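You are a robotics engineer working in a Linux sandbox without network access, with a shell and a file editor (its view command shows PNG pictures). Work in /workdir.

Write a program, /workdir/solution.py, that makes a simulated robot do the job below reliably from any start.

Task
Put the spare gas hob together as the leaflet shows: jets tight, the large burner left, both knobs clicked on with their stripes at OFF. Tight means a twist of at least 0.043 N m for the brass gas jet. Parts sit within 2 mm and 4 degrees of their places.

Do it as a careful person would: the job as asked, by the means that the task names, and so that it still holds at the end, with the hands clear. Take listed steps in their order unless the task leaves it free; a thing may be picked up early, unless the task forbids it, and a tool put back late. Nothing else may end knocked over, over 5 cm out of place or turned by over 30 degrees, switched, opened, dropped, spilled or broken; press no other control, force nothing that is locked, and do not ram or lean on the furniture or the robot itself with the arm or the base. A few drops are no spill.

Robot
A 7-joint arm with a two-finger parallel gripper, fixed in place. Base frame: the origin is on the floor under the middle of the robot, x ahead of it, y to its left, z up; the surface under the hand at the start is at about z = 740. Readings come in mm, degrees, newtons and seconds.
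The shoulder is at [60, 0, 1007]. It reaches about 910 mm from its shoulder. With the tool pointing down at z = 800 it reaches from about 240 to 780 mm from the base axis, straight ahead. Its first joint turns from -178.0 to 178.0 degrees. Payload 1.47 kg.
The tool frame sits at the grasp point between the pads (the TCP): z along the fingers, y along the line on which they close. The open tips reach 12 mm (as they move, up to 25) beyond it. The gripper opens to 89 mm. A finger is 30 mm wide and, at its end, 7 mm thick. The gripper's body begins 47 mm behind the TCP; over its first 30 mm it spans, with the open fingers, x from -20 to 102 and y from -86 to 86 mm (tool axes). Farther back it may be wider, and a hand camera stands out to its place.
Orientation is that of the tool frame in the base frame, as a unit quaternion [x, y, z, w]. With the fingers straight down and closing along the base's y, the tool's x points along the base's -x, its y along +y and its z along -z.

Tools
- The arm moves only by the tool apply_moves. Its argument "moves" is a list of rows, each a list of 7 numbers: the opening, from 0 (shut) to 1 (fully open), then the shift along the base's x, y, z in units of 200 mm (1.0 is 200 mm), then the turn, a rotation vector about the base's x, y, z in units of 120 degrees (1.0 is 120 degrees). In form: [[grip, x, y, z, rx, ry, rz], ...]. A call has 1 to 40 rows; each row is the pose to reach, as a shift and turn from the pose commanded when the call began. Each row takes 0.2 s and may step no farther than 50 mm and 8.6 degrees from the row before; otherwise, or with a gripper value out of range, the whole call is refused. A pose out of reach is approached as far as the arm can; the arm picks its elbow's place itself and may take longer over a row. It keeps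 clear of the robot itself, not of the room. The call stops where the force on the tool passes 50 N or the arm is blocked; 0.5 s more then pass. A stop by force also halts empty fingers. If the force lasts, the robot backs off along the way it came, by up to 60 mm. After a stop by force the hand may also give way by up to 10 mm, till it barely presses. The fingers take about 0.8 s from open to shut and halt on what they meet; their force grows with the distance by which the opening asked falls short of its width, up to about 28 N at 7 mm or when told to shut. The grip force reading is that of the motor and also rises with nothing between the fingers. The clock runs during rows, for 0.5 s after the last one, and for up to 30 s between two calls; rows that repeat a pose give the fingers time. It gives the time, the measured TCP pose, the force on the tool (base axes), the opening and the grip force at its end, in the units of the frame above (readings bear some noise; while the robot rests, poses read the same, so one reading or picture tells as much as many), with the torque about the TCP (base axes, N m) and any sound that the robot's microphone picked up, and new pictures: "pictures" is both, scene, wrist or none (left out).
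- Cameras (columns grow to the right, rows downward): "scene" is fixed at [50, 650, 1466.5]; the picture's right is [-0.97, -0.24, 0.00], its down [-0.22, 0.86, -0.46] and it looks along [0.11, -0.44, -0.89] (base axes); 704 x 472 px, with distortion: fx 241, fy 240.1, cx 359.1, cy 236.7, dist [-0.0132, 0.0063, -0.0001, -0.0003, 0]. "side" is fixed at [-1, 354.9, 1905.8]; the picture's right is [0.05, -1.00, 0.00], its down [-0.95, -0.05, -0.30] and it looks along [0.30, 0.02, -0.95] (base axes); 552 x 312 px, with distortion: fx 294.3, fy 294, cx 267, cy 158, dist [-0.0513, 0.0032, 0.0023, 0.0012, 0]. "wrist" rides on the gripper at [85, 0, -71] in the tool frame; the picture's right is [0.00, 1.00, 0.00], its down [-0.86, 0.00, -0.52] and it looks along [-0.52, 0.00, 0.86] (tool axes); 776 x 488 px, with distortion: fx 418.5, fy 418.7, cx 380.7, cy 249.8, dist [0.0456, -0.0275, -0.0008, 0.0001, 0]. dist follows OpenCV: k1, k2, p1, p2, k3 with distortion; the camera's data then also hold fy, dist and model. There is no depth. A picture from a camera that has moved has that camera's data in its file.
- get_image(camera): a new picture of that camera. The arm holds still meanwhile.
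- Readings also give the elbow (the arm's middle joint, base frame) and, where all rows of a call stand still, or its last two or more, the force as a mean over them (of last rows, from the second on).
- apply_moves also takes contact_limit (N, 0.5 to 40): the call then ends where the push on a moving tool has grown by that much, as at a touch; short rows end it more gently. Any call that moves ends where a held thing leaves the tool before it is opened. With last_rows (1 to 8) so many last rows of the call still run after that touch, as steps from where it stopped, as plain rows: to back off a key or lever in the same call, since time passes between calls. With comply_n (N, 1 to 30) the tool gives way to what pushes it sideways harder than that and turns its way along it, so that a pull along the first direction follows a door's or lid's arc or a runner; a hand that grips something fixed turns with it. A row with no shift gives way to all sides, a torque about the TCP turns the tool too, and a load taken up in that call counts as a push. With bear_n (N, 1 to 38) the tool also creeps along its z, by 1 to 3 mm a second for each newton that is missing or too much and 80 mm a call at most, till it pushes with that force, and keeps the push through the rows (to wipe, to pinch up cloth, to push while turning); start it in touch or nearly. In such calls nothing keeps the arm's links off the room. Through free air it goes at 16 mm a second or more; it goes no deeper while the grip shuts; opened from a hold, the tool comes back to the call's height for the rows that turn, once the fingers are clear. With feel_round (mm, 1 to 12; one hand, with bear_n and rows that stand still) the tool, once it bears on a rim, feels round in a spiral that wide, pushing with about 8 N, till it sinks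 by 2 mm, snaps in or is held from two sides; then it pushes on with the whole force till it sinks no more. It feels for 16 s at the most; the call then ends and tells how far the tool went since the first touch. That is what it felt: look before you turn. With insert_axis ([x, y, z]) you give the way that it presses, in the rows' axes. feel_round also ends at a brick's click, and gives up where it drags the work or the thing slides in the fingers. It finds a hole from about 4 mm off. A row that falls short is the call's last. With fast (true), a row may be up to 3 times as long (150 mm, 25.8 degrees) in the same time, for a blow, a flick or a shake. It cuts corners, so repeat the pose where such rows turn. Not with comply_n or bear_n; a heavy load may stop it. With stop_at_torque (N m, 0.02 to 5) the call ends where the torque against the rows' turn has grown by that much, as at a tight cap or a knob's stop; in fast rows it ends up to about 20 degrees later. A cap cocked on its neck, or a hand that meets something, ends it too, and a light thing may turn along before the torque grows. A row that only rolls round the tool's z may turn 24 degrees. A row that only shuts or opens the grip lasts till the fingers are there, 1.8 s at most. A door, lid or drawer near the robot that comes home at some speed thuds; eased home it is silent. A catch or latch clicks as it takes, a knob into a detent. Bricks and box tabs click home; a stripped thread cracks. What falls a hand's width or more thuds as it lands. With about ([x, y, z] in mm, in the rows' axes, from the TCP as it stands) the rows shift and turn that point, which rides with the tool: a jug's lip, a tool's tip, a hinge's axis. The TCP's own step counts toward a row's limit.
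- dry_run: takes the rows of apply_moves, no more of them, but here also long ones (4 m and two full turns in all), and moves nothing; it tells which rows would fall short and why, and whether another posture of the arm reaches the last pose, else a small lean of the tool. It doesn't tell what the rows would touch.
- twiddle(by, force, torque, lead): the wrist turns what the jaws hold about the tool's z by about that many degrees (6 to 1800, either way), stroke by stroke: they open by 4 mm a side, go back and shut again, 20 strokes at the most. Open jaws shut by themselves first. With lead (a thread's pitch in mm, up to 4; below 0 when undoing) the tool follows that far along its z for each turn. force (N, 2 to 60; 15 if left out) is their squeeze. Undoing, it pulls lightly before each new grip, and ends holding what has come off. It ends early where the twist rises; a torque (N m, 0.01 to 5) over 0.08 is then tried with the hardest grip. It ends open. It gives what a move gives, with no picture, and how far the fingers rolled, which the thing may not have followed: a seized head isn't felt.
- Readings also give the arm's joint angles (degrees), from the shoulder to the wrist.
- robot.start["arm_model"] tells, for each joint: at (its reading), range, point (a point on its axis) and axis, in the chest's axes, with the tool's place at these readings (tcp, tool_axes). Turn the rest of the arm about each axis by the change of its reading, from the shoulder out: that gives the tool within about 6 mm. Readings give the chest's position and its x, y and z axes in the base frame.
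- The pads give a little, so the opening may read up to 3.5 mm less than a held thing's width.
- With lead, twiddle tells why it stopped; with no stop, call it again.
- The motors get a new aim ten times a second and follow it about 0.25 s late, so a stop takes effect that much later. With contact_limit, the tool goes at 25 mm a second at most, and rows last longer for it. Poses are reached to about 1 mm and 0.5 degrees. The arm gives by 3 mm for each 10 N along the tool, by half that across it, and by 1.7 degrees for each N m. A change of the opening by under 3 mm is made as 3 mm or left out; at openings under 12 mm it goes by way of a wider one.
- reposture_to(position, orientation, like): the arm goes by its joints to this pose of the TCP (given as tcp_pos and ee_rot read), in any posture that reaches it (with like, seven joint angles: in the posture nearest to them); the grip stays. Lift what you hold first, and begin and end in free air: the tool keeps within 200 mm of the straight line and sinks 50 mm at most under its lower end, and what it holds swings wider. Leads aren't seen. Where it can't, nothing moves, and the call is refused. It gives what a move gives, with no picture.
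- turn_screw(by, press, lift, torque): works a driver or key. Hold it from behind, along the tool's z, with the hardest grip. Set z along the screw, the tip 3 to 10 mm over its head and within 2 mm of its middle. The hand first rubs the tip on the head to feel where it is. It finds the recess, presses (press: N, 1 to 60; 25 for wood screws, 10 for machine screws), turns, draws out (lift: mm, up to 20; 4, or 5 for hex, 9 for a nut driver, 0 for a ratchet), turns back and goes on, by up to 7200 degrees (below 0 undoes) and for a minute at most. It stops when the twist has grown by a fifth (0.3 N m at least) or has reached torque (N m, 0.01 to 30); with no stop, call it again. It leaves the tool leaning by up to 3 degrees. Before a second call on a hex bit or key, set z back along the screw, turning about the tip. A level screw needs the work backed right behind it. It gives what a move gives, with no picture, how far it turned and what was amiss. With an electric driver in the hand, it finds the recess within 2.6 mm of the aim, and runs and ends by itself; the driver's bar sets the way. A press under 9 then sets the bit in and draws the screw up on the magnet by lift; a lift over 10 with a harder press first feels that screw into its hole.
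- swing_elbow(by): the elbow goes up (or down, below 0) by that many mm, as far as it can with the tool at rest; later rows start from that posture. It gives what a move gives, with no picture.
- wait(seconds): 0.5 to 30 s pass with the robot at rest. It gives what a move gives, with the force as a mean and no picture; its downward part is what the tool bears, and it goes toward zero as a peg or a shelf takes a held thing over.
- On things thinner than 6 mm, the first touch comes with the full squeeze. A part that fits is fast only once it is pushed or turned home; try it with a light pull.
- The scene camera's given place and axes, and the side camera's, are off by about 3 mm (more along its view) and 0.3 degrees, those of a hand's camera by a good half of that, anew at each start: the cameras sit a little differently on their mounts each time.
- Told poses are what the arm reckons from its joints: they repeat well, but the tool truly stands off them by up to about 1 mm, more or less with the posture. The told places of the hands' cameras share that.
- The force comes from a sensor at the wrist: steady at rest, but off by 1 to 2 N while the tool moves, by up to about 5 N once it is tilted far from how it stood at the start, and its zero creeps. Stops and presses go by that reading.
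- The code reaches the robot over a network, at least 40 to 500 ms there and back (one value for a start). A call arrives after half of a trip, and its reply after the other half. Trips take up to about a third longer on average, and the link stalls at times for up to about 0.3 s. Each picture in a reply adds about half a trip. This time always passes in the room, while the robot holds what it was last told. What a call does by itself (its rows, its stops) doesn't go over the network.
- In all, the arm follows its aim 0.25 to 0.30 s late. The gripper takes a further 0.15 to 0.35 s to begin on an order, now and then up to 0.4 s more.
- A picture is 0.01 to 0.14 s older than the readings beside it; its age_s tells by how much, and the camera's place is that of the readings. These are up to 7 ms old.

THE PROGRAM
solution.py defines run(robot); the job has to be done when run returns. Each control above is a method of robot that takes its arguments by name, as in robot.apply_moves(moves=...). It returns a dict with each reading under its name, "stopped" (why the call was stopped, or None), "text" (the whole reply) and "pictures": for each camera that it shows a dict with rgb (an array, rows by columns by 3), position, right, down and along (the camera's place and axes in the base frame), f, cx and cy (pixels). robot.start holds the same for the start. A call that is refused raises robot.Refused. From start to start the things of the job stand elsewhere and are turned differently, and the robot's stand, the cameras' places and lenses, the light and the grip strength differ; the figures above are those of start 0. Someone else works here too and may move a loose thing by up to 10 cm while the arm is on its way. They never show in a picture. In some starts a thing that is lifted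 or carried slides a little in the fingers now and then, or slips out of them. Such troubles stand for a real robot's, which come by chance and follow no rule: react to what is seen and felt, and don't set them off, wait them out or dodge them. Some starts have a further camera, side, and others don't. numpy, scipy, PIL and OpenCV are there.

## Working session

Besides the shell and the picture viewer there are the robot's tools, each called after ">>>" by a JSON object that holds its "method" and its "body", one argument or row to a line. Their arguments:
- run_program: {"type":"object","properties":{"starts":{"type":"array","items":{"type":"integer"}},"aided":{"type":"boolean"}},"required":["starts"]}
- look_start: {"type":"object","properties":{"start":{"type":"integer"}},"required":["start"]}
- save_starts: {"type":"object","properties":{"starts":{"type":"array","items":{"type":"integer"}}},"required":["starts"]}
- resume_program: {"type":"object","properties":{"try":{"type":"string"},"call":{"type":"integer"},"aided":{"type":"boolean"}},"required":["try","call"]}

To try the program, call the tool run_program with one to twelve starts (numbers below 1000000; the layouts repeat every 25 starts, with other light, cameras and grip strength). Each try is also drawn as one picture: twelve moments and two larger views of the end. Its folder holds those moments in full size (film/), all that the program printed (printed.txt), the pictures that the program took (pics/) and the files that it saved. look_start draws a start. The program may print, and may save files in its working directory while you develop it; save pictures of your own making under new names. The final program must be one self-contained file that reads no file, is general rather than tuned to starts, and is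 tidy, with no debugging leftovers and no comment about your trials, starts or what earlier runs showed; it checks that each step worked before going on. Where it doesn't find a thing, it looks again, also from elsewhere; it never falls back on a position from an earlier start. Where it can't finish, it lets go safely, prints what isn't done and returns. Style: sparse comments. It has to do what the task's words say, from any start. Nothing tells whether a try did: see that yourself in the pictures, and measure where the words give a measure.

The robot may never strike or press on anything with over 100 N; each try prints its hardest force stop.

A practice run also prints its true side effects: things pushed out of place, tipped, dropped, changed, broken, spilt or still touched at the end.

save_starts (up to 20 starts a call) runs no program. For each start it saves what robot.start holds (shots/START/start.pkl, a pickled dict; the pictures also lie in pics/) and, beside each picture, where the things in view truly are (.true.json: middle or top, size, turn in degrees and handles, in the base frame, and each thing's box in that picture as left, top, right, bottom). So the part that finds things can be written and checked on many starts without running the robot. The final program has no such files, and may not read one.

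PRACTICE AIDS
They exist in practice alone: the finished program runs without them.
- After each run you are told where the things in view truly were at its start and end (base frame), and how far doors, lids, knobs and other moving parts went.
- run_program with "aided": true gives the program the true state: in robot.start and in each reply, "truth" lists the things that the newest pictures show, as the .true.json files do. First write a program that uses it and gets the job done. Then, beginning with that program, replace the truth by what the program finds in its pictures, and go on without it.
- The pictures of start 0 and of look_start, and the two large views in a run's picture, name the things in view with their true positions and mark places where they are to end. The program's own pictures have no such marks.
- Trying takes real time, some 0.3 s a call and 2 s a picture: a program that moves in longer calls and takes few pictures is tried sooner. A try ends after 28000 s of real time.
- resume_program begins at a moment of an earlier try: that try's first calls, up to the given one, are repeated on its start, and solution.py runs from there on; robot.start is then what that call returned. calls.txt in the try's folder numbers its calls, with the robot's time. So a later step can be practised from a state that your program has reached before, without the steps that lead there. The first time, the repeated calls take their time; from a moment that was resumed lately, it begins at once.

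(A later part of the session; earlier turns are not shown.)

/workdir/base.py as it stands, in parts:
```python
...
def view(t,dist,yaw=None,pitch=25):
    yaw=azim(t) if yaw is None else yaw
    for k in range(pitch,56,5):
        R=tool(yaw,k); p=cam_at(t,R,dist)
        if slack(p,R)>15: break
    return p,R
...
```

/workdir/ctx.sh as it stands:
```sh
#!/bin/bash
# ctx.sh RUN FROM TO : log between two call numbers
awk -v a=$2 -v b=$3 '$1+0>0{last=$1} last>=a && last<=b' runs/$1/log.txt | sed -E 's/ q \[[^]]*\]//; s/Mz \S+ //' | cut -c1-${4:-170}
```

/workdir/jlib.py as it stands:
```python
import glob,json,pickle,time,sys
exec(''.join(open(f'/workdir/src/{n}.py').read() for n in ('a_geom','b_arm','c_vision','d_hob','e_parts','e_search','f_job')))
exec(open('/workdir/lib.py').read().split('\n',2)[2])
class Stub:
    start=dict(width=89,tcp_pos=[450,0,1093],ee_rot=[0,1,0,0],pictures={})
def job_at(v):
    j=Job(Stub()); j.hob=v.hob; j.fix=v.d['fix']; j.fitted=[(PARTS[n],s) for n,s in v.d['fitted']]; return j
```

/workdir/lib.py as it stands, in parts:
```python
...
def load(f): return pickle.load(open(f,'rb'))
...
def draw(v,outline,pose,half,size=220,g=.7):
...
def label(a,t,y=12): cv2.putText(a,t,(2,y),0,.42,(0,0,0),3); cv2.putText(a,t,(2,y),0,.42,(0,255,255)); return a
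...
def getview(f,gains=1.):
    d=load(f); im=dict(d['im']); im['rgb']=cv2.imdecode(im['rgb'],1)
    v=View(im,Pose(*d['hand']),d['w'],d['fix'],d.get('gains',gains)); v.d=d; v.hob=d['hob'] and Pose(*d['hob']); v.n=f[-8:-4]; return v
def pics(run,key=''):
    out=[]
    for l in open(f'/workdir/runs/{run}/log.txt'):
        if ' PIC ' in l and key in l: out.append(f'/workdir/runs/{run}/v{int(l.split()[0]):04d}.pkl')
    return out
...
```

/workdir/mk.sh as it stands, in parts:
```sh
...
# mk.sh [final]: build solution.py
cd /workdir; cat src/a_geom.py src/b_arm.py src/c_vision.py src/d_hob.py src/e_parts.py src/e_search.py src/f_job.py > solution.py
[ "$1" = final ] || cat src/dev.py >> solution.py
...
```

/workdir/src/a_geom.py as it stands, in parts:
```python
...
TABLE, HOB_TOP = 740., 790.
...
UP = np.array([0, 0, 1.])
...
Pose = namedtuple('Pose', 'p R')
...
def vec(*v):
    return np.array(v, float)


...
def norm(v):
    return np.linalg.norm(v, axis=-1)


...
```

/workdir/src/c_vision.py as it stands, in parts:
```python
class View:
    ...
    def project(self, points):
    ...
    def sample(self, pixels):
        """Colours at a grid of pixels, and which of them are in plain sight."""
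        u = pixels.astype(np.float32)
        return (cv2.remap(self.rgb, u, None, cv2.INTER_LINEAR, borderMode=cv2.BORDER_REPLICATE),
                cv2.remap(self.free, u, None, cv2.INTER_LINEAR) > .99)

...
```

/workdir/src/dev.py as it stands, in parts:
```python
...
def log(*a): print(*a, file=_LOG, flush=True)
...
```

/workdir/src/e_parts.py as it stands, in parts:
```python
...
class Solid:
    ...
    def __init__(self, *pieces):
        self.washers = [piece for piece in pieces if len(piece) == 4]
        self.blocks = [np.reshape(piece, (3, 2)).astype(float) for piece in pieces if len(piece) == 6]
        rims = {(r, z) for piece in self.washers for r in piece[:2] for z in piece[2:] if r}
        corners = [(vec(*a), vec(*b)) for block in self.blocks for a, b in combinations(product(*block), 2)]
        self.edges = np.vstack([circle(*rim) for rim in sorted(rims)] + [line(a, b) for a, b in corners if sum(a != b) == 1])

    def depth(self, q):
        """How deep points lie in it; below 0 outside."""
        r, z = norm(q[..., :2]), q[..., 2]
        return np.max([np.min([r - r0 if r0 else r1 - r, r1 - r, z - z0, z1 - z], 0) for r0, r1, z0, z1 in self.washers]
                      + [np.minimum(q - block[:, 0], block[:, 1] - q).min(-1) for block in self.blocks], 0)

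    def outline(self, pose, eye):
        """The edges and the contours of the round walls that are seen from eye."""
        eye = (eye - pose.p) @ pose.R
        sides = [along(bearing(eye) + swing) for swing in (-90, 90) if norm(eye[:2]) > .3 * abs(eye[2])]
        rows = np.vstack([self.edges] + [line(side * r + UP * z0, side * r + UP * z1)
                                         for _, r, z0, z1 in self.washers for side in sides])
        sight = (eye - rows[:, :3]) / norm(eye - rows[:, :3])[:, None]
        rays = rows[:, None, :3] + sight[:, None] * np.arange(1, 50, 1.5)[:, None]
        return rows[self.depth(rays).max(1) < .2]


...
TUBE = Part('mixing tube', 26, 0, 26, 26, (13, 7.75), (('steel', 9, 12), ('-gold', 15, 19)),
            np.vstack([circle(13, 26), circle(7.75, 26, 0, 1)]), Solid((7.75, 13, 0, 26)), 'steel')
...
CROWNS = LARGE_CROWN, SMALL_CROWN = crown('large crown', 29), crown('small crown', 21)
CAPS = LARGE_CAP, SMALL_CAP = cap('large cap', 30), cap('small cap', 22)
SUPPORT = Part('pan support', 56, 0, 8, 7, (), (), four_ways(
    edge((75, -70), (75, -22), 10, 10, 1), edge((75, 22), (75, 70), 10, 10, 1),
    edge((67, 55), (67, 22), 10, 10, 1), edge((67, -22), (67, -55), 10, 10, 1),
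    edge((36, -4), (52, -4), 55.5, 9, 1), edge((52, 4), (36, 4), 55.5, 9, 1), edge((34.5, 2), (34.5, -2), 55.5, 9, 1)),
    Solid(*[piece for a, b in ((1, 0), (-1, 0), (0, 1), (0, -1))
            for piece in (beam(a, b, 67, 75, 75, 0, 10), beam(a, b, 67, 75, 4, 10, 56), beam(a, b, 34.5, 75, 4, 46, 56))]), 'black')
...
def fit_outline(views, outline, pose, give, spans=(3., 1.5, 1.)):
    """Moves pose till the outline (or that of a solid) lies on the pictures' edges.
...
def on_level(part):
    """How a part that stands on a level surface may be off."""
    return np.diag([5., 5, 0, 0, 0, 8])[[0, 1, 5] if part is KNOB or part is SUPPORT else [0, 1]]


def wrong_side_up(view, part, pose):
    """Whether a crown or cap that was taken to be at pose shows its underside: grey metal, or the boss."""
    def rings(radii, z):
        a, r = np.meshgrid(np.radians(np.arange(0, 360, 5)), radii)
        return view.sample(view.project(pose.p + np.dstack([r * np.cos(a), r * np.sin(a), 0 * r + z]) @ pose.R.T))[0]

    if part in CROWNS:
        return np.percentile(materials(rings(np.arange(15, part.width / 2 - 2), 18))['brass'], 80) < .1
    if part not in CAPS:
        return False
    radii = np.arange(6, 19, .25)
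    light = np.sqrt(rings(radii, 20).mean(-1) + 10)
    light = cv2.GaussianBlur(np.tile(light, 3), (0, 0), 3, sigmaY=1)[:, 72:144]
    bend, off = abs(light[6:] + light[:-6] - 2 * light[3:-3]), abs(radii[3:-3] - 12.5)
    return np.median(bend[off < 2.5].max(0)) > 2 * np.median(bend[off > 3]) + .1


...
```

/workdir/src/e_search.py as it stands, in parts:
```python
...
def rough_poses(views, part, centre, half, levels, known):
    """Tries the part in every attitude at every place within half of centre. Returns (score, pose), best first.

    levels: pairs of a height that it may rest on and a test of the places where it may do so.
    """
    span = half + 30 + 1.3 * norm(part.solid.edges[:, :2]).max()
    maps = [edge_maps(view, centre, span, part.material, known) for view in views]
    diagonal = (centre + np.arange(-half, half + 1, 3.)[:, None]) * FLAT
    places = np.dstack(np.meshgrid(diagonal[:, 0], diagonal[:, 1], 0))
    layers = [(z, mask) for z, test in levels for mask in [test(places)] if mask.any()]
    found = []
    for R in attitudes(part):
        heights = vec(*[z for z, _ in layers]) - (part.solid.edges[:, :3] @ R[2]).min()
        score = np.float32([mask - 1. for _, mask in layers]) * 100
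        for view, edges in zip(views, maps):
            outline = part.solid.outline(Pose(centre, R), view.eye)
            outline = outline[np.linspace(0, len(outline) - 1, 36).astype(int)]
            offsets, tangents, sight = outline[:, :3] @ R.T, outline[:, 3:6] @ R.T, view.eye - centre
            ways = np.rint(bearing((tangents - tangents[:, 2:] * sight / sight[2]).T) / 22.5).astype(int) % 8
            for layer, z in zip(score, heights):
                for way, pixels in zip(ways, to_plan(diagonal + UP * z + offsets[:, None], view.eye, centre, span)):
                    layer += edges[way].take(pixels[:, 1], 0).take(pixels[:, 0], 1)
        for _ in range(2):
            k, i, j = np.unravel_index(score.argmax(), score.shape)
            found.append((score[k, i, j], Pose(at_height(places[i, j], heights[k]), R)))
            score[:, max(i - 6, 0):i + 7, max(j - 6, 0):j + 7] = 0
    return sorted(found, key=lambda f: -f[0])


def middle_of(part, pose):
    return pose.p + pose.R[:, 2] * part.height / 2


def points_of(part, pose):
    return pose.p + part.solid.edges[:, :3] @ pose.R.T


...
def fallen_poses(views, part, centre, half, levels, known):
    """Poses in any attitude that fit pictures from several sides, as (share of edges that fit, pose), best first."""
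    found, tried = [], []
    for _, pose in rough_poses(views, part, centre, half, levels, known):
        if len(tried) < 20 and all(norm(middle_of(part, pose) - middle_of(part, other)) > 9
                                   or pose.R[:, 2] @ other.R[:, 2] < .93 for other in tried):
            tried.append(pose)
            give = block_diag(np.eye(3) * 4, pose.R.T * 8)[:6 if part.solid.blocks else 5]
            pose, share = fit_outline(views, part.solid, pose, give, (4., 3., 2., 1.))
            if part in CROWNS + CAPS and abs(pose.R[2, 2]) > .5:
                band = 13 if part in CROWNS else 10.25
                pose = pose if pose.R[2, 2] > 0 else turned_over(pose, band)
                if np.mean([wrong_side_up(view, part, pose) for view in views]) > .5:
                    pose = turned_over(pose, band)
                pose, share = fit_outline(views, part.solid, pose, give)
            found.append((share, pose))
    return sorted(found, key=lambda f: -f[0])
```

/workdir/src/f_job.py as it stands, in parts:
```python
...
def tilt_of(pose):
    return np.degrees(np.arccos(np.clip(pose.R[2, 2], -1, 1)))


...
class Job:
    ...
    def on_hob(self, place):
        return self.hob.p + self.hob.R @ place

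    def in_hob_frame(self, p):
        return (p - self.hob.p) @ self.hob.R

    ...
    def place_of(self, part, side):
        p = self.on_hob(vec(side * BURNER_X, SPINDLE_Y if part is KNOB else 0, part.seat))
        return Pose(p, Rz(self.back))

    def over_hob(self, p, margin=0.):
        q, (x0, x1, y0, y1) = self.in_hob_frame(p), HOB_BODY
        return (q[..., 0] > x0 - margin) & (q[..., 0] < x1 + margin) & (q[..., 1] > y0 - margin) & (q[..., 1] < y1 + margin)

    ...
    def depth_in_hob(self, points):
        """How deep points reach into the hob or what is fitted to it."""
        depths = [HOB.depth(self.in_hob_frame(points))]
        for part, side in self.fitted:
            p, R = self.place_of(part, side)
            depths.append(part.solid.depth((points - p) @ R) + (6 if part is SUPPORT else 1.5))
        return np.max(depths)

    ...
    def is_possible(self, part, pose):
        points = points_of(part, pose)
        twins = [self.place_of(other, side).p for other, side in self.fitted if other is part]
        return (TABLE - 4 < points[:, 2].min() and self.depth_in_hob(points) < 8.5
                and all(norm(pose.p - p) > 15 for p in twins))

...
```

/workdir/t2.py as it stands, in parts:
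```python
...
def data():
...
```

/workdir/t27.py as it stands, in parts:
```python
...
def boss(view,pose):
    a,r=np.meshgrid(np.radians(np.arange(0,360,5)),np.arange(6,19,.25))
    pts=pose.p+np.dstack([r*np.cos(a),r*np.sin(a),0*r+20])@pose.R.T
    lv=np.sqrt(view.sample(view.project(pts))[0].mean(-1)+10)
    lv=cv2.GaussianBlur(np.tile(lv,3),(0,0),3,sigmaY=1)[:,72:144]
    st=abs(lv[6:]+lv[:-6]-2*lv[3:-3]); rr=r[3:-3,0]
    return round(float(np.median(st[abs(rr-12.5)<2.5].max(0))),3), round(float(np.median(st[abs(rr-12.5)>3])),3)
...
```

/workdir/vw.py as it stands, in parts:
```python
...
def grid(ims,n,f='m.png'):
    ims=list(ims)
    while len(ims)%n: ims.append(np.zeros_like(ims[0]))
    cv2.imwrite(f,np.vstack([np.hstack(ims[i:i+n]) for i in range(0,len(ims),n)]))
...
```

View /workdir/m.png

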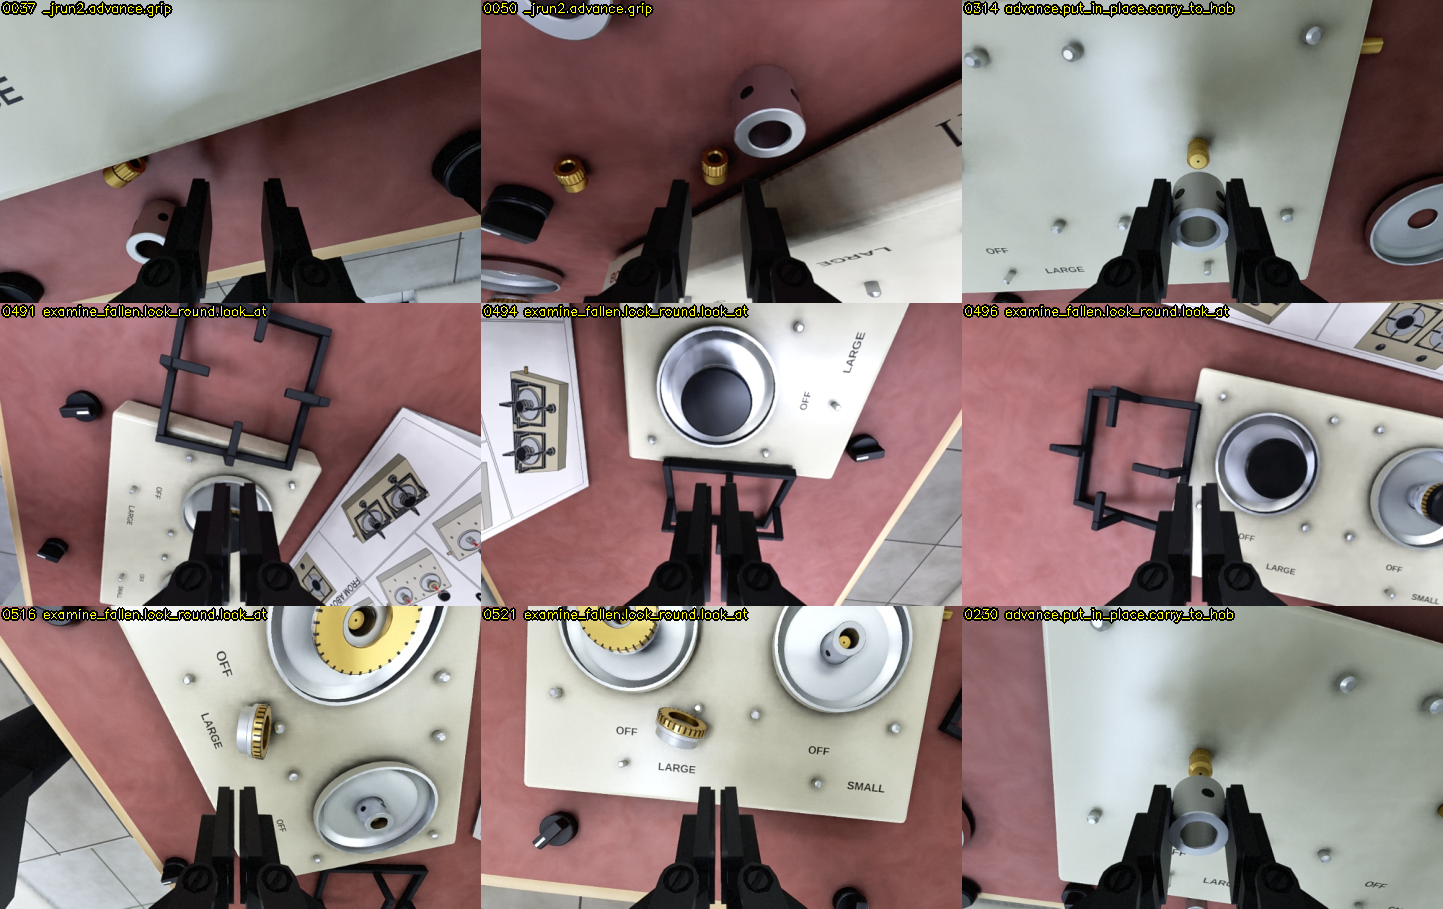

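```bash
cd /workdir && ./ctx.sh 025_start4 534 556 200 | cut -c1-150; cat > t31.py <<'E'
exec(open('lib.py').read())
V=lambda r,n:getview(f'runs/{r}/v{n:04d}.pkl')
ims=[]
for f in [f'runs/025_start1/v{n:04d}.pkl' for n in (230,314,381,408)]+pics('025_start1','advance.put_in_place')[6:8]+pics('025_start1','examine_fallen.examine')[:2]:
    v=getview(f); 
    T=[t for t in v.d['T'] if 'tube' in t['name']]
    if v.d['held']: c=v.hand.p+v.hand.R@v.d['held'][1]+UP*18
    else: c=v.hob.p+v.hob.R@vec(0,-112,18)
    u=v.project(c); s=330/(50*v.data['f']/((c-v.eye)@v.axes[2]))
    M=np.array([[s,0,165-s*u[0]],[0,s,165-s*u[1]]])
    ims.append(label(cv2.warpAffine(np.ascontiguousarray(v.data['rgb'][...,::-1]),M,(330,330),flags=cv2.INTER_CUBIC),v.n+' '+str([t['tilt'] for t in T])))
grid(ims,4)
E
python3 t31.py
```

```text
534 rise.go._send2 t 1111.2 [363.6, 447.5, 922.5] F [1.0, -0.5, 0.8] w 2.3 
535 travel.go._send2 t 1113.5 [385.2, 471.5, 923.5] F [1.0, -0.4, 0.6] w 54.3 
536 descend.go._send2 t 1116.4 [385.7, 471.5, 872.4] F [0.6, -0.7, 0.8] w 54.3 
537 grip.go._send2 t 1120.9 [386.2, 471.1, 826.7] F [1.0, -0.4, 1.0] w 54.3 
538 grip.grip._send2 t 1122.8 [386.2, 471.5, 827.0] F [1.0, -0.3, 1.0] w 42.0 
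## resting_hand at [-0.0, -112.0, 0.0] head -20 pitch 38 tilt 15
539 rise.go._send2 t 1124.6 [386.0, 471.4, 866.1] F [1.2, -0.1, 0.8] w 42.0 
540 rise.go._send2 t 1126.4 [385.8, 471.7, 882.8] F [0.8, -0.8, 0.4] w 42.0 
541 travel.go._send2 t 1129.0 [376.1, 421.0, 883.0] F [1.0, -0.1, 0.6] w 42.0 
542 swing_elbow t 1130.3 [376.1, 421.8, 883.2] F [0.8, 0.0, 0.6] w 42.0 out of reach, approached as far as the arm can: row 1
543 descend.go._send2 t 1131.3 [375.5, 420.9, 881.6] F [0.8, 0.0, 0.4] w 42.0 
544 descend.go._send2 t 1133.8 [376.0, 421.4, 837.3] F [0.9, -0.1, 0.2] w 42.0 
545 lower.go._send2 t 1137.4 [376.6, 421.7, 820.8] F [0.7, -0.4, 1.1] w 42.0 stopped in row 15: TOUCH
546 let_go.grip._send2 t 1139.0 [375.8, 420.8, 820.5] F [0.6, -0.2, 0.6] w 50.8 
547 rise.go._send2 t 1140.5 [375.4, 421.5, 922.5] F [0.8, -0.3, 0.6] w 50.8 
548 travel.go._send2 t 1143.8 [366.2, 459.7, 923.2] F [0.6, -0.4, 0.8] w 3.2 
549 swing_elbow t 1145.2 [366.4, 459.7, 923.9] F [0.8, -0.3, 0.8] w 3.2 out of reach, approached as far as the arm can: row 1
550 PIC examine_fallen.look_round.look_at
551 travel.go._send2 t 1149.6 [421.6, 416.6, 923.7] F [0.6, -0.5, 0.4] w 3.2 
552 swing_elbow t 1150.6 [421.9, 417.2, 923.8] F [0.9, -0.2, 0.7] w 3.2 out of reach, approached as far as the arm can: row 1
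553 PIC examine_fallen.look_round.look_at
554 travel.go._send2 t 1153.4 [371.6, 407.8, 928.5] F [0.7, -0.2, 0.6] w 3.2 
555 PIC examine_fallen.look_round.look_at
## look_round half 99 [0.0, -114.0, 9.0] tilt 1 | [0.0, -114.0, 10.0] tilt 1 | [0.0, -114.0, 10.0] tilt 2 cpu 135
556 travel.go._send2 t 1163.9 [364.7, 401.1, 923.1] F [0.8, 0.3, 0.6] w 88.8 
```

View /workdir/m.png

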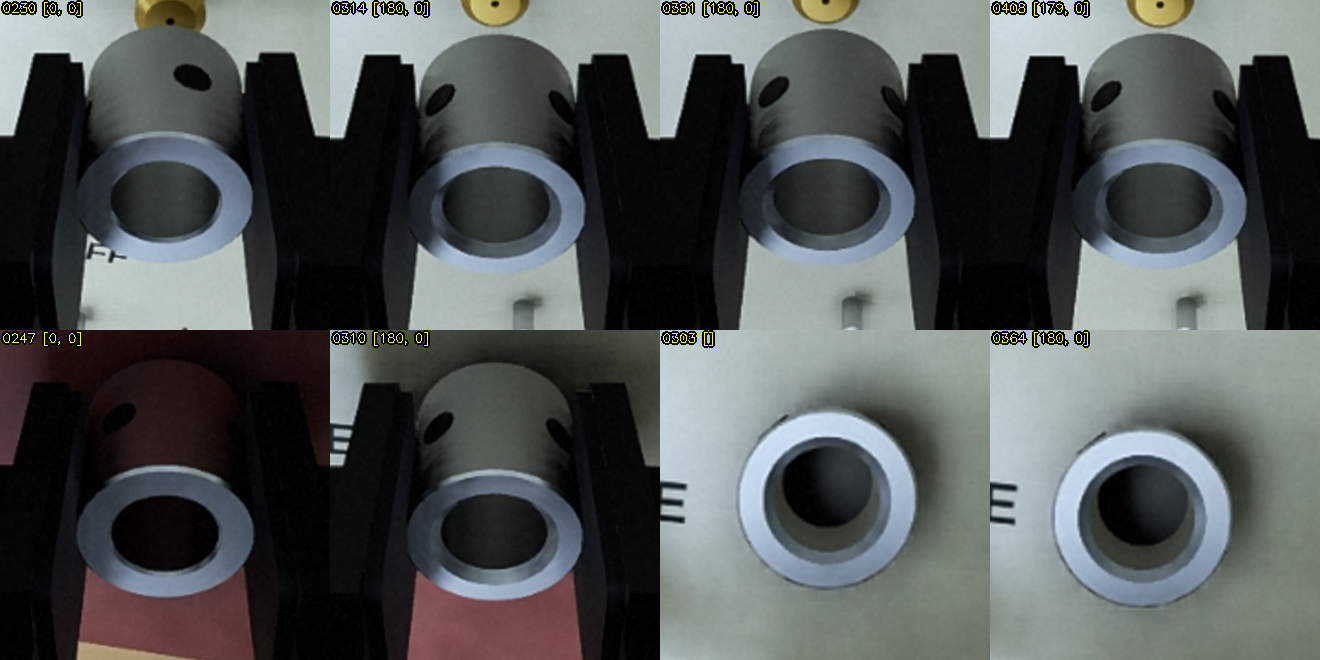

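```bash
cd /workdir; cat > t31.py <<'E'
exec(open('lib.py').read())
last=None
for f in pics('025_start4'):
    d=load(f); T=[(t['centre'],t['yaw']) for t in d['T'] if t['name']=='spare gas hob']
    if T and T!=last: print(f,d['where'],T); last=T
def prof(v,pose):
    radii=np.arange(6,13,.1); a,r=np.meshgrid(np.radians(np.arange(0,360,5)),radii)
    L=v.sample(v.project(pose.p+np.dstack([r*np.cos(a),r*np.sin(a),0*r+26])@pose.R.T))[0].mean(-1)
    ref=L[(radii>10.2)&(radii<11.3)].mean(0); q=L/ref
    return np.median(q,1)[[15,20,23,26,29,32,35]], np.median(abs(np.log(q[26]+1e-3))), np.median(abs(np.log(q[28]+1e-3)))
for r in ('025_start1','025_start4','025_start7','024_start12','024_start65','023_start50','023_start57','023_start61','023_start63'):
  for f in pics(r,'examine'):
    v=getview(f)
    if len(v.d['fitted']) not in (2,3): continue
    for t in v.d['T']:
        if 'tube' in t['name'] and (t['tilt']<2 or t['tilt']>178) and norm(v.project(vec(*t['centre']))-(388,244))<110:
            pose,share=fit_outline([v],TUBE.outline,Pose(vec(*t['centre'])-UP*13,np.eye(3)),on_level(TUBE))
            p=prof(v,pose); print(r,v.n,v.d['where'][-18:],t['tilt'],f'{norm(v.eye-pose.p):.0f} {share:.2f}',np.round(p[0],2),f'{p[1]:.2f} {p[2]:.2f}')
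E
python3 t31.py
```

```text
/workdir/runs/025_start4/v0003.pkl find_hob.locate_hob.look_at [([449.0, 476.0, 770.0], -45.0)]
/workdir/runs/025_start4/v0496.pkl examine_fallen.look_round.look_at [([448.0, 472.0, 770.0], -43.0)]
/workdir/runs/025_start4/v0870.pkl watch_hob.look.look_at [([449.0, 472.0, 770.0], -43.0)]
025_start1 0218 nd.examine.look_at 0 184 1.00 [0.24 0.66 0.88 0.98 1.   1.   1.  ] 0.02 0.01
025_start1 0240 nd.examine.look_at 0 184 1.00 [0.28 0.7  0.89 0.98 1.   1.   1.  ] 0.04 0.04
025_start1 0340 look_round.look_at 180 237 0.90 [0.34 0.51 0.61 0.76 0.88 0.96 0.98] 0.34 0.24
025_start1 0342 look_round.look_at 180 240 0.71 [0.25 0.37 0.48 0.59 0.71 0.86 0.96] 0.59 0.44
025_start1 0344 look_round.look_at 180 238 0.68 [0.31 0.39 0.46 0.56 0.71 0.85 0.94] 0.58 0.43
025_start1 0357 look_round.look_at 180 236 0.89 [0.32 0.56 0.69 0.83 0.92 0.96 0.99] 0.24 0.20
025_start1 0359 look_round.look_at 180 240 0.71 [0.27 0.41 0.52 0.67 0.82 0.94 0.99] 0.56 0.43
025_start1 0361 look_round.look_at 180 238 0.65 [0.31 0.4  0.46 0.55 0.66 0.82 0.92] 0.60 0.48
025_start1 0364 en.examine.look_at 180 158 0.69 [0.35 0.44 0.44 0.53 0.7  0.79 0.97] 0.63 0.43
025_start1 0368 en.examine.look_at 180 159 0.81 [0.37 0.45 0.46 0.46 0.61 0.81 0.97] 0.77 0.62
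025_start1 0390 look_round.look_at 180 238 0.95 [0.31 0.55 0.7  0.83 0.93 0.98 1.  ] 0.23 0.19
025_start1 0392 look_round.look_at 180 238 0.62 [0.22 0.34 0.43 0.56 0.67 0.79 0.89] 0.58 0.46
025_start1 0394 look_round.look_at 180 238 0.71 [0.32 0.42 0.48 0.56 0.68 0.82 0.92] 0.58 0.45
025_start1 0397 en.examine.look_at 180 158 0.73 [0.35 0.41 0.42 0.56 0.69 0.83 0.97] 0.58 0.42
025_start1 0417 look_round.look_at 180 238 0.98 [0.31 0.55 0.71 0.85 0.93 0.98 1.  ] 0.19 0.17
025_start1 0420 look_round.look_at 180 239 0.64 [0.23 0.36 0.48 0.57 0.65 0.75 0.9 ] 0.56 0.48
025_start1 0423 look_round.look_at 180 238 0.82 [0.32 0.43 0.49 0.58 0.73 0.84 0.93] 0.54 0.38
025_start1 0427 en.examine.look_at 180 158 0.66 [0.35 0.4  0.42 0.53 0.66 0.82 0.96] 0.63 0.45
025_start1 0432 en.examine.look_at 180 158 0.68 [0.33 0.41 0.42 0.52 0.69 0.83 0.97] 0.65 0.43
025_start4 0164 nd.examine.look_at 0 186 1.00 [0.25 0.65 0.87 0.98 1.   1.   1.  ] 0.02 0.01
025_start4 0188 look_round.look_at 0 220 0.97 [0.46 0.8  0.93 0.99 1.   1.   0.99] 0.06 0.03
025_start4 0190 look_round.look_at 0 220 0.95 [0.34 0.69 0.87 0.97 1.   1.01 1.  ] 0.05 0.01
025_start4 0192 look_round.look_at 0 220 0.98 [0.38 0.68 0.88 0.97 0.99 1.   1.  ] 0.03 0.02
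025_start4 0195 en.examine.look_at 0 161 0.94 [0.39 0.59 0.87 1.   1.01 1.   1.  ] 0.04 0.01
025_start4 0214 look_round.look_at 0 240 1.00 [0.39 0.74 0.91 0.98 1.   1.01 1.  ] 0.03 0.02
025_start4 0218 look_round.look_at 0 241 1.00 [0.33 0.69 0.85 0.95 0.99 1.   1.  ] 0.05 0.02
025_start4 0222 look_round.look_at 0 240 1.00 [0.31 0.67 0.86 0.96 1.   1.   1.  ] 0.04 0.01
025_start4 0226 en.examine.look_at 0 186 1.00 [0.29 0.67 0.87 0.97 0.99 0.99 0.99] 0.03 0.02
025_start4 0251 look_round.look_at 0 219 0.97 [0.42 0.76 0.92 0.99 1.01 1.01 1.  ] 0.04 0.02
025_start4 0255 look_round.look_at 0 220 1.00 [0.29 0.64 0.85 0.96 1.   1.01 1.  ] 0.06 0.02
025_start4 0259 look_round.look_at 0 219 0.98 [0.37 0.66 0.85 0.96 1.   1.01 1.  ] 0.04 0.02
025_start4 0263 en.examine.look_at 0 161 1.00 [0.39 0.63 0.85 0.98 1.01 1.   1.  ] 0.04 0.02
025_start7 0169 nd.examine.look_at 0 186 1.00 [0.16 0.58 0.86 0.99 1.01 1.01 1.  ] 0.02 0.01
025_start7 0186 look_round.look_at 0 310 0.00 [0.45 0.7  0.83 0.89 0.95 0.98 0.99] 0.11 0.08
025_start7 0188 look_round.look_at 0 281 0.97 [0.23 0.56 0.76 0.91 0.98 1.   1.  ] 0.10 0.04
025_start7 0190 look_round.look_at 0 299 1.00 [0.28 0.62 0.81 0.93 0.98 1.   1.  ] 0.08 0.03
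025_start7 0193 look_round.look_at 0 220 1.00 [0.28 0.69 0.9  0.99 1.02 1.01 1.01] 0.04 0.03
025_start7 0197 look_round.look_at 0 219 1.00 [0.2  0.57 0.8  0.95 1.   1.01 1.  ] 0.06 0.01
025_start7 0201 look_round.look_at 0 219 1.00 [0.21 0.59 0.81 0.94 0.99 0.99 0.99] 0.06 0.02
025_start7 0205 en.examine.look_at 0 185 1.00 [0.23 0.64 0.86 0.96 0.98 0.98 0.98] 0.05 0.03
025_start7 0223 look_round.look_at 0 239 0.95 [0.38 0.75 0.92 0.99 1.01 1.01 1.01] 0.04 0.02
025_start7 0226 look_round.look_at 0 240 1.00 [0.21 0.56 0.8  0.94 0.99 1.01 1.  ] 0.06 0.02
025_start7 0228 look_round.look_at 0 240 0.98 [0.26 0.56 0.79 0.94 1.   1.   1.  ] 0.06 0.02
025_start7 0231 en.examine.look_at 0 160 0.98 [0.32 0.66 0.92 1.   1.01 1.01 1.  ] 0.01 0.02
025_start7 0250 look_round.look_at 0 240 1.00 [0.33 0.74 0.91 0.98 1.01 1.01 1.  ] 0.03 0.02
025_start7 0254 look_round.look_at 0 240 1.00 [0.22 0.57 0.79 0.93 0.99 1.01 1.  ] 0.07 0.02
025_start7 0259 look_round.look_at 0 239 1.00 [0.24 0.6  0.82 0.95 0.99 1.   1.  ] 0.05 0.03
025_start7 0264 en.examine.look_at 0 185 1.00 [0.34 0.89 0.99 1.   0.99 0.98 0.99] 0.04 0.03
024_start12 0191 nd.examine.look_at 0 183 1.00 [0.28 0.64 0.85 0.96 1.   1.   1.  ] 0.04 0.01
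024_start12 0213 nd.examine.look_at 0 184 1.00 [0.29 0.65 0.86 0.96 1.   1.   1.  ] 0.03 0.01
024_start65 0185 nd.examine.look_at 0 186 1.00 [0.28 0.66 0.84 0.95 0.99 1.   1.  ] 0.05 0.02
024_start65 0210 nd.examine.look_at 0 186 1.00 [0.3  0.69 0.87 0.97 1.   1.01 1.01] 0.03 0.02
023_start50 0180 nd.examine.look_at 0 181 1.00 [0.29 0.68 0.86 0.96 0.99 0.99 0.99] 0.04 0.02
023_start50 0202 nd.examine.look_at 0 182 1.00 [0.26 0.65 0.86 0.97 1.   1.01 1.01] 0.03 0.01
023_start57 0175 nd.examine.look_at 0 183 1.00 [0.37 0.67 0.86 0.97 1.01 1.01 1.01] 0.02 0.01
023_start57 0195 nd.examine.look_at 0 184 1.00 [0.32 0.76 0.91 0.99 1.01 1.01 1.01] 0.03 0.02
023_start61 0179 nd.examine.look_at 0 187 1.00 [0.44 0.73 0.87 0.95 0.99 1.   1.  ] 0.05 0.02
023_start61 0205 nd.examine.look_at 0 186 1.00 [0.42 0.72 0.86 0.95 0.99 1.   1.  ] 0.05 0.02
023_start63 0185 nd.examine.look_at 0 184 1.00 [0.29 0.71 0.89 0.98 1.   1.   1.  ] 0.03 0.02
023_start63 0219 nd.examine.look_at 0 184 1.00 [0.35 0.75 0.92 0.98 1.   1.   1.  ] 0.02 0.01
```

```bash
cd /workdir && ./ctx.sh 025_start4 479 496 200 | cut -c1-150; cat > t31.py <<'E'
exec(open('jlib.py').read())
V=lambda r,n:getview(f'runs/{r}/v{n:04d}.pkl')
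vs=[V('025_start2',n) for n in (491,494,496)]
j=job_at(vs[0]); p=j.on_hob(vec(-165,-11,0))
T=[t for t in vs[0].d['T'] if 'support' in t['name']]; print(T)
levels = [(TABLE + z, lambda q: ~j.over_hob(q, -10)) for z in (0, 6, 13)]
levels += [(HOB_TOP + z, lambda q: j.over_hob(q, 10)) for z in (0, 4, 8, 13, 19, 26)]
known = [(other, j.place_of(other, side)) for other, side in j.fitted]
import cProfile,pstats
pr=cProfile.Profile(); pr.enable()
out=fallen_poses(vs,SUPPORT,p+UP*10,99,levels,known)
pr.disable(); pstats.Stats(pr).sort_stats('cumtime').print_stats(8)
for s,q in out[:8]: print(round(s,2),np.round(j.in_hob_frame(middle_of(SUPPORT,q))),round(tilt_of(q)),j.is_possible(SUPPORT,q),round(j.depth_in_hob(points_of(SUPPORT,q)),1),points_of(SUPPORT,q)[:,2].min().round(1))
E
OMP_NUM_THREADS=1 python3 t31.py 2>&1 | grep -v "^$" | cut -c1-200
```

```text
479 rise.go._send2 t 980.5 [367.5, 467.5, 922.6] F [0.9, 0.1, 0.6] w 4.0 
480 travel.go._send2 t 983.0 [327.7, 450.7, 922.9] F [0.8, -0.3, 0.7] w 4.0 
481 descend.go._send2 t 984.6 [328.0, 451.6, 906.5] F [0.7, -0.3, 0.5] w 4.0 
482 PIC examine_fallen.look_round.look_at
## look_round half 15 [-63.0, -110.0, 9.0] tilt 178 | [-63.0, -110.0, 12.0] tilt 171 | [-63.0, -109.0, 10.0] tilt 153 cpu 104
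## examine_fallen small crown at [8.0, -29.0, 0.0] -> [-63.2, -110.0, 9.0] tilt 180 err [-0.1, -0.1, 0.0] true tilt 180 yaw 43.0 mine 0.0
## choose_grasp ready False w 42 twist -27 pitch 0 roll -0 slack 174 intr 0
483 rise.go._send2 t 991.4 [327.2, 450.4, 922.8] F [0.6, -0.5, 0.6] w 4.0 
484 travel.go._send2 t 993.3 [339.0, 471.1, 923.5] F [1.0, -0.2, 0.4] w 53.6 
485 descend.go._send2 t 997.2 [339.7, 470.8, 843.4] F [0.8, -0.5, 0.6] w 53.6 
486 grip.go._send2 t 1000.4 [339.2, 470.5, 815.3] F [1.0, -0.2, 0.9] w 53.6 
487 grip.grip._send2 t 1006.1 [336.5, 474.8, 816.8] F [-2.2, 5.5, 0.4] w 41.2 
## resting_hand at [-0.0, -112.0, 0.0] head -20 pitch -0 tilt 180
488 rise.go._send2 t 1007.8 [340.2, 469.5, 854.7] F [0.9, -0.3, 0.4] w 40.8 
489 rise.go._send2 t 1009.6 [338.9, 470.1, 871.5] F [1.0, -0.2, 0.4] w 40.8 
490 travel.go._send2 t 1010.7 [381.6, 424.2, 871.2] F [1.0, -0.3, 0.3] w 40.8 
491 descend.go._send2 t 1013.0 [382.7, 424.4, 833.6] F [1.3, -0.2, 0.8] w 40.8 
492 lower.go._send2 t 1016.0 [382.9, 424.3, 819.8] F [0.8, -0.2, 0.9] w 40.8 stopped in row 12: TOUCH
493 let_go.grip._send2 t 1017.5 [382.8, 424.3, 819.8] F [0.8, -0.3, 0.5] w 50.1 
494 rise.go._send2 t 1018.9 [382.8, 424.2, 923.1] F [1.2, -0.3, 0.4] w 50.1 
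495 travel.go._send2 t 1022.0 [366.1, 459.3, 923.9] F [0.8, -0.7, 0.9] w 3.6 
496 PIC examine_fallen.look_round.look_at
[{'name': 'iron pan support', 'centre': [834.0, 186.0, 768.0], 'size': [150.0, 150.0, 56.0], 'yaw': -80.0, 'tilt': 0, 'foot_top_z': [740.0, 796.0]}, {'name': 'iron pan support', 'centre': [344.0, 605.
         2681625 function calls (2680553 primitive calls) in 106.465 seconds
   Ordered by: cumulative time
   List reduced from 288 to 8 due to restriction <8>
   ncalls  tottime  percall  cumtime  percall filename:lineno(function)
        1    0.002    0.002  106.465  106.465 <string>:767(fallen_poses)
        1    2.449    2.449   90.682   90.682 <string>:725(rough_poses)
     1935    2.542    0.001   87.603    0.045 <string>:457(outline)
     1935   14.598    0.008   84.375    0.044 <string>:451(depth)
    67547   69.447    0.001   69.447    0.001 {method 'reduce' of 'numpy.ufunc' objects}
    23415    0.123    0.000   64.599    0.003 {method 'min' of 'numpy.ndarray' objects}
       20    0.012    0.001   15.772    0.789 <string>:585(fit_outline)
0.37 [-244.  -29.   11.] 15 True 1.9 753.3
0.32 [-247.  -26.    7.] 14 True 7.9 749.0
0.28 [-255.  -29.   -3.] 1 True 6.5 758.0
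0.27 [-250.  -26.   13.] 27 False -4.9 735.7
0.27 [-265.  -27.   15.] 37 False -22.3 734.9
0.24 [-245.  -37.   19.] 26 False 9.2 738.0
0.24 [-268.  -29.   -1.] 14 True -2.5 741.7
0.23 [-230.  -25.   -8.] 2 False 31.3 750.3
```

```bash
cd /workdir && python3 - <<'E'
s=open('src/e_parts.py').read()
s=s.replace('''        r, z = norm(q[..., :2]), q[..., 2]
        return np.max([np.min([r - r0 if r0 else r1 - r, r1 - r, z - z0, z1 - z], 0) for r0, r1, z0, z1 in self.washers]
                      + [np.minimum(q - block[:, 0], block[:, 1] - q).min(-1) for block in self.blocks], 0)

    def outline(self, pose, eye):
        """The edges and the contours of the round walls that are seen from eye."""
''','''        x, y, z = np.moveaxis(q, -1, 0).copy()
        r = np.hypot(x, y)
        return np.max([np.min([r - r0 if r0 else r1 - r, r1 - r, z - z0, z1 - z], 0) for r0, r1, z0, z1 in self.washers]
                      + [np.min([x - x0, x1 - x, y - y0, y1 - y, z - z0, z1 - z], 0) for x0, x1, y0, y1, z0, z1 in self.blocks], 0)

    def outline(self, pose, eye, most=700):
        """The edges and the contours of the round walls that are seen from eye."""
''')
s=s.replace('''        sight = (eye - rows[:, :3])''','''        rows = rows[::1 + len(rows) // most]
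        sight = (eye - rows[:, :3])''')
s=s.replace('''        self.blocks = [np.reshape(piece, (3, 2)).astype(float) for piece in pieces if len(piece) == 6]''','''        self.blocks = [piece for piece in pieces if len(piece) == 6]''')
s=s.replace("combinations(product(*block), 2)]","combinations(product(*np.reshape(block, (3, 2))), 2)]")
s=s.replace('''    """Whether a crown or cap that was taken to be at pose shows its underside: grey metal, or the boss."""''','''    """Whether a part that was taken to be at pose shows its underside: a tube's chamfer, a crown's grey, a cap's boss."""''')
s=s.replace('''    if part in CROWNS:
        return np.perc''','''    if part is TUBE:
        inner, face = np.log(rings((8.8, 10.7), 26).mean(-1) + 1)
        return np.median(abs(inner - face)) > .14
    if part in CROWNS:
        return np.perc''')
open('src/e_parts.py','w').write(s)
s=open('src/e_search.py').read()
s=s.replace("outline = part.solid.outline(Pose(centre, R), view.eye)\n","outline = part.solid.outline(Pose(centre, R), view.eye, 150)\n")
s=s.replace('''            if part in CROWNS + CAPS and abs(pose.R[2, 2]) > .5:
                band = 13 if part in CROWNS else 10.25
''','''            if part in (TUBE, *CROWNS, *CAPS) and abs(pose.R[2, 2]) > (.85 if part is TUBE else .5):
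                band = 10.25 if part in CAPS else 13
''')
open('src/e_search.py','w').write(s)
E
cat > t31.py <<'E'
exec(open('jlib.py').read())
V=lambda r,n:getview(f'runs/{r}/v{n:04d}.pkl')
vs=[V('025_start2',n) for n in (491,494,496)]
j=job_at(vs[0]); p=j.on_hob(vec(-165,-11,0))
levels = [(TABLE + z, lambda q: ~j.over_hob(q, -10)) for z in (0, 6, 13)]
levels += [(HOB_TOP + z, lambda q: j.over_hob(q, 10)) for z in (0, 4, 8, 13, 19, 26)]
known = [(other, j.place_of(other, side)) for other, side in j.fitted]
t0=time.time(); rough=rough_poses(vs,SUPPORT,p+UP*10,99,levels,known); print(time.time()-t0, len(SUPPORT.solid.edges))
D=lambda q:f'{np.round(j.in_hob_frame(middle_of(SUPPORT,q)))} {tilt_of(q):.0f}'
ims=[]
for s,q in rough[:5]:
    give = block_diag(np.eye(3) * 4, q.R.T * 8); out=f'{s:.0f} {D(q)}'
    for spans in ((4,3,2,1),(4,4,4,4,3,3,2,1),(7,6,5,4,3,2,1)):
        t0=time.time(); r,sh=fit_outline(vs,SUPPORT.solid,q,give,spans); out+=f' | {sh:.2f} {D(r)} {time.time()-t0:.1f}s'
    print(out)
    if len(ims)<6: ims+=[draw(v,SUPPORT.solid.outline(r,v.eye),r,120,400) for v in vs]
grid(ims,3)
E
OMP_NUM_THREADS=1 python3 t31.py 2>&1 | grep -v "^$" | cut -c1-200
```

```text
14.540441274642944 1760
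61 [-243.  -30.   12.] 13 | 0.39 [-244.  -29.   12.] 15 0.1s | 0.41 [-245.  -28.   10.] 14 0.3s | 0.42 [-245.  -28.   10.] 14 0.3s
59 [-247.  -27.    6.] 13 | 0.27 [-247.  -28.    5.] 14 0.2s | 0.52 [-249.  -29.    4.] 16 0.3s | 0.57 [-248.  -28.    6.] 20 0.3s
57 [-249.  -31.   16.] 26 | 0.32 [-250.  -30.   12.] 25 0.1s | 0.35 [-250.  -30.   10.] 25 0.3s | 0.70 [-247.  -28.    5.] 21 0.3s
56 [-247.  -26.    4.] 13 | 0.31 [-247.  -26.    6.] 14 0.1s | 0.56 [-248.  -28.    6.] 19 0.3s | 0.66 [-247.  -28.    5.] 21 0.2s
56 [-245.  -27.   14.] 26 | 0.30 [-246.  -27.   13.] 26 0.1s | 0.29 [-247.  -26.   13.] 26 0.3s | 0.69 [-247.  -28.    5.] 21 0.2s
```

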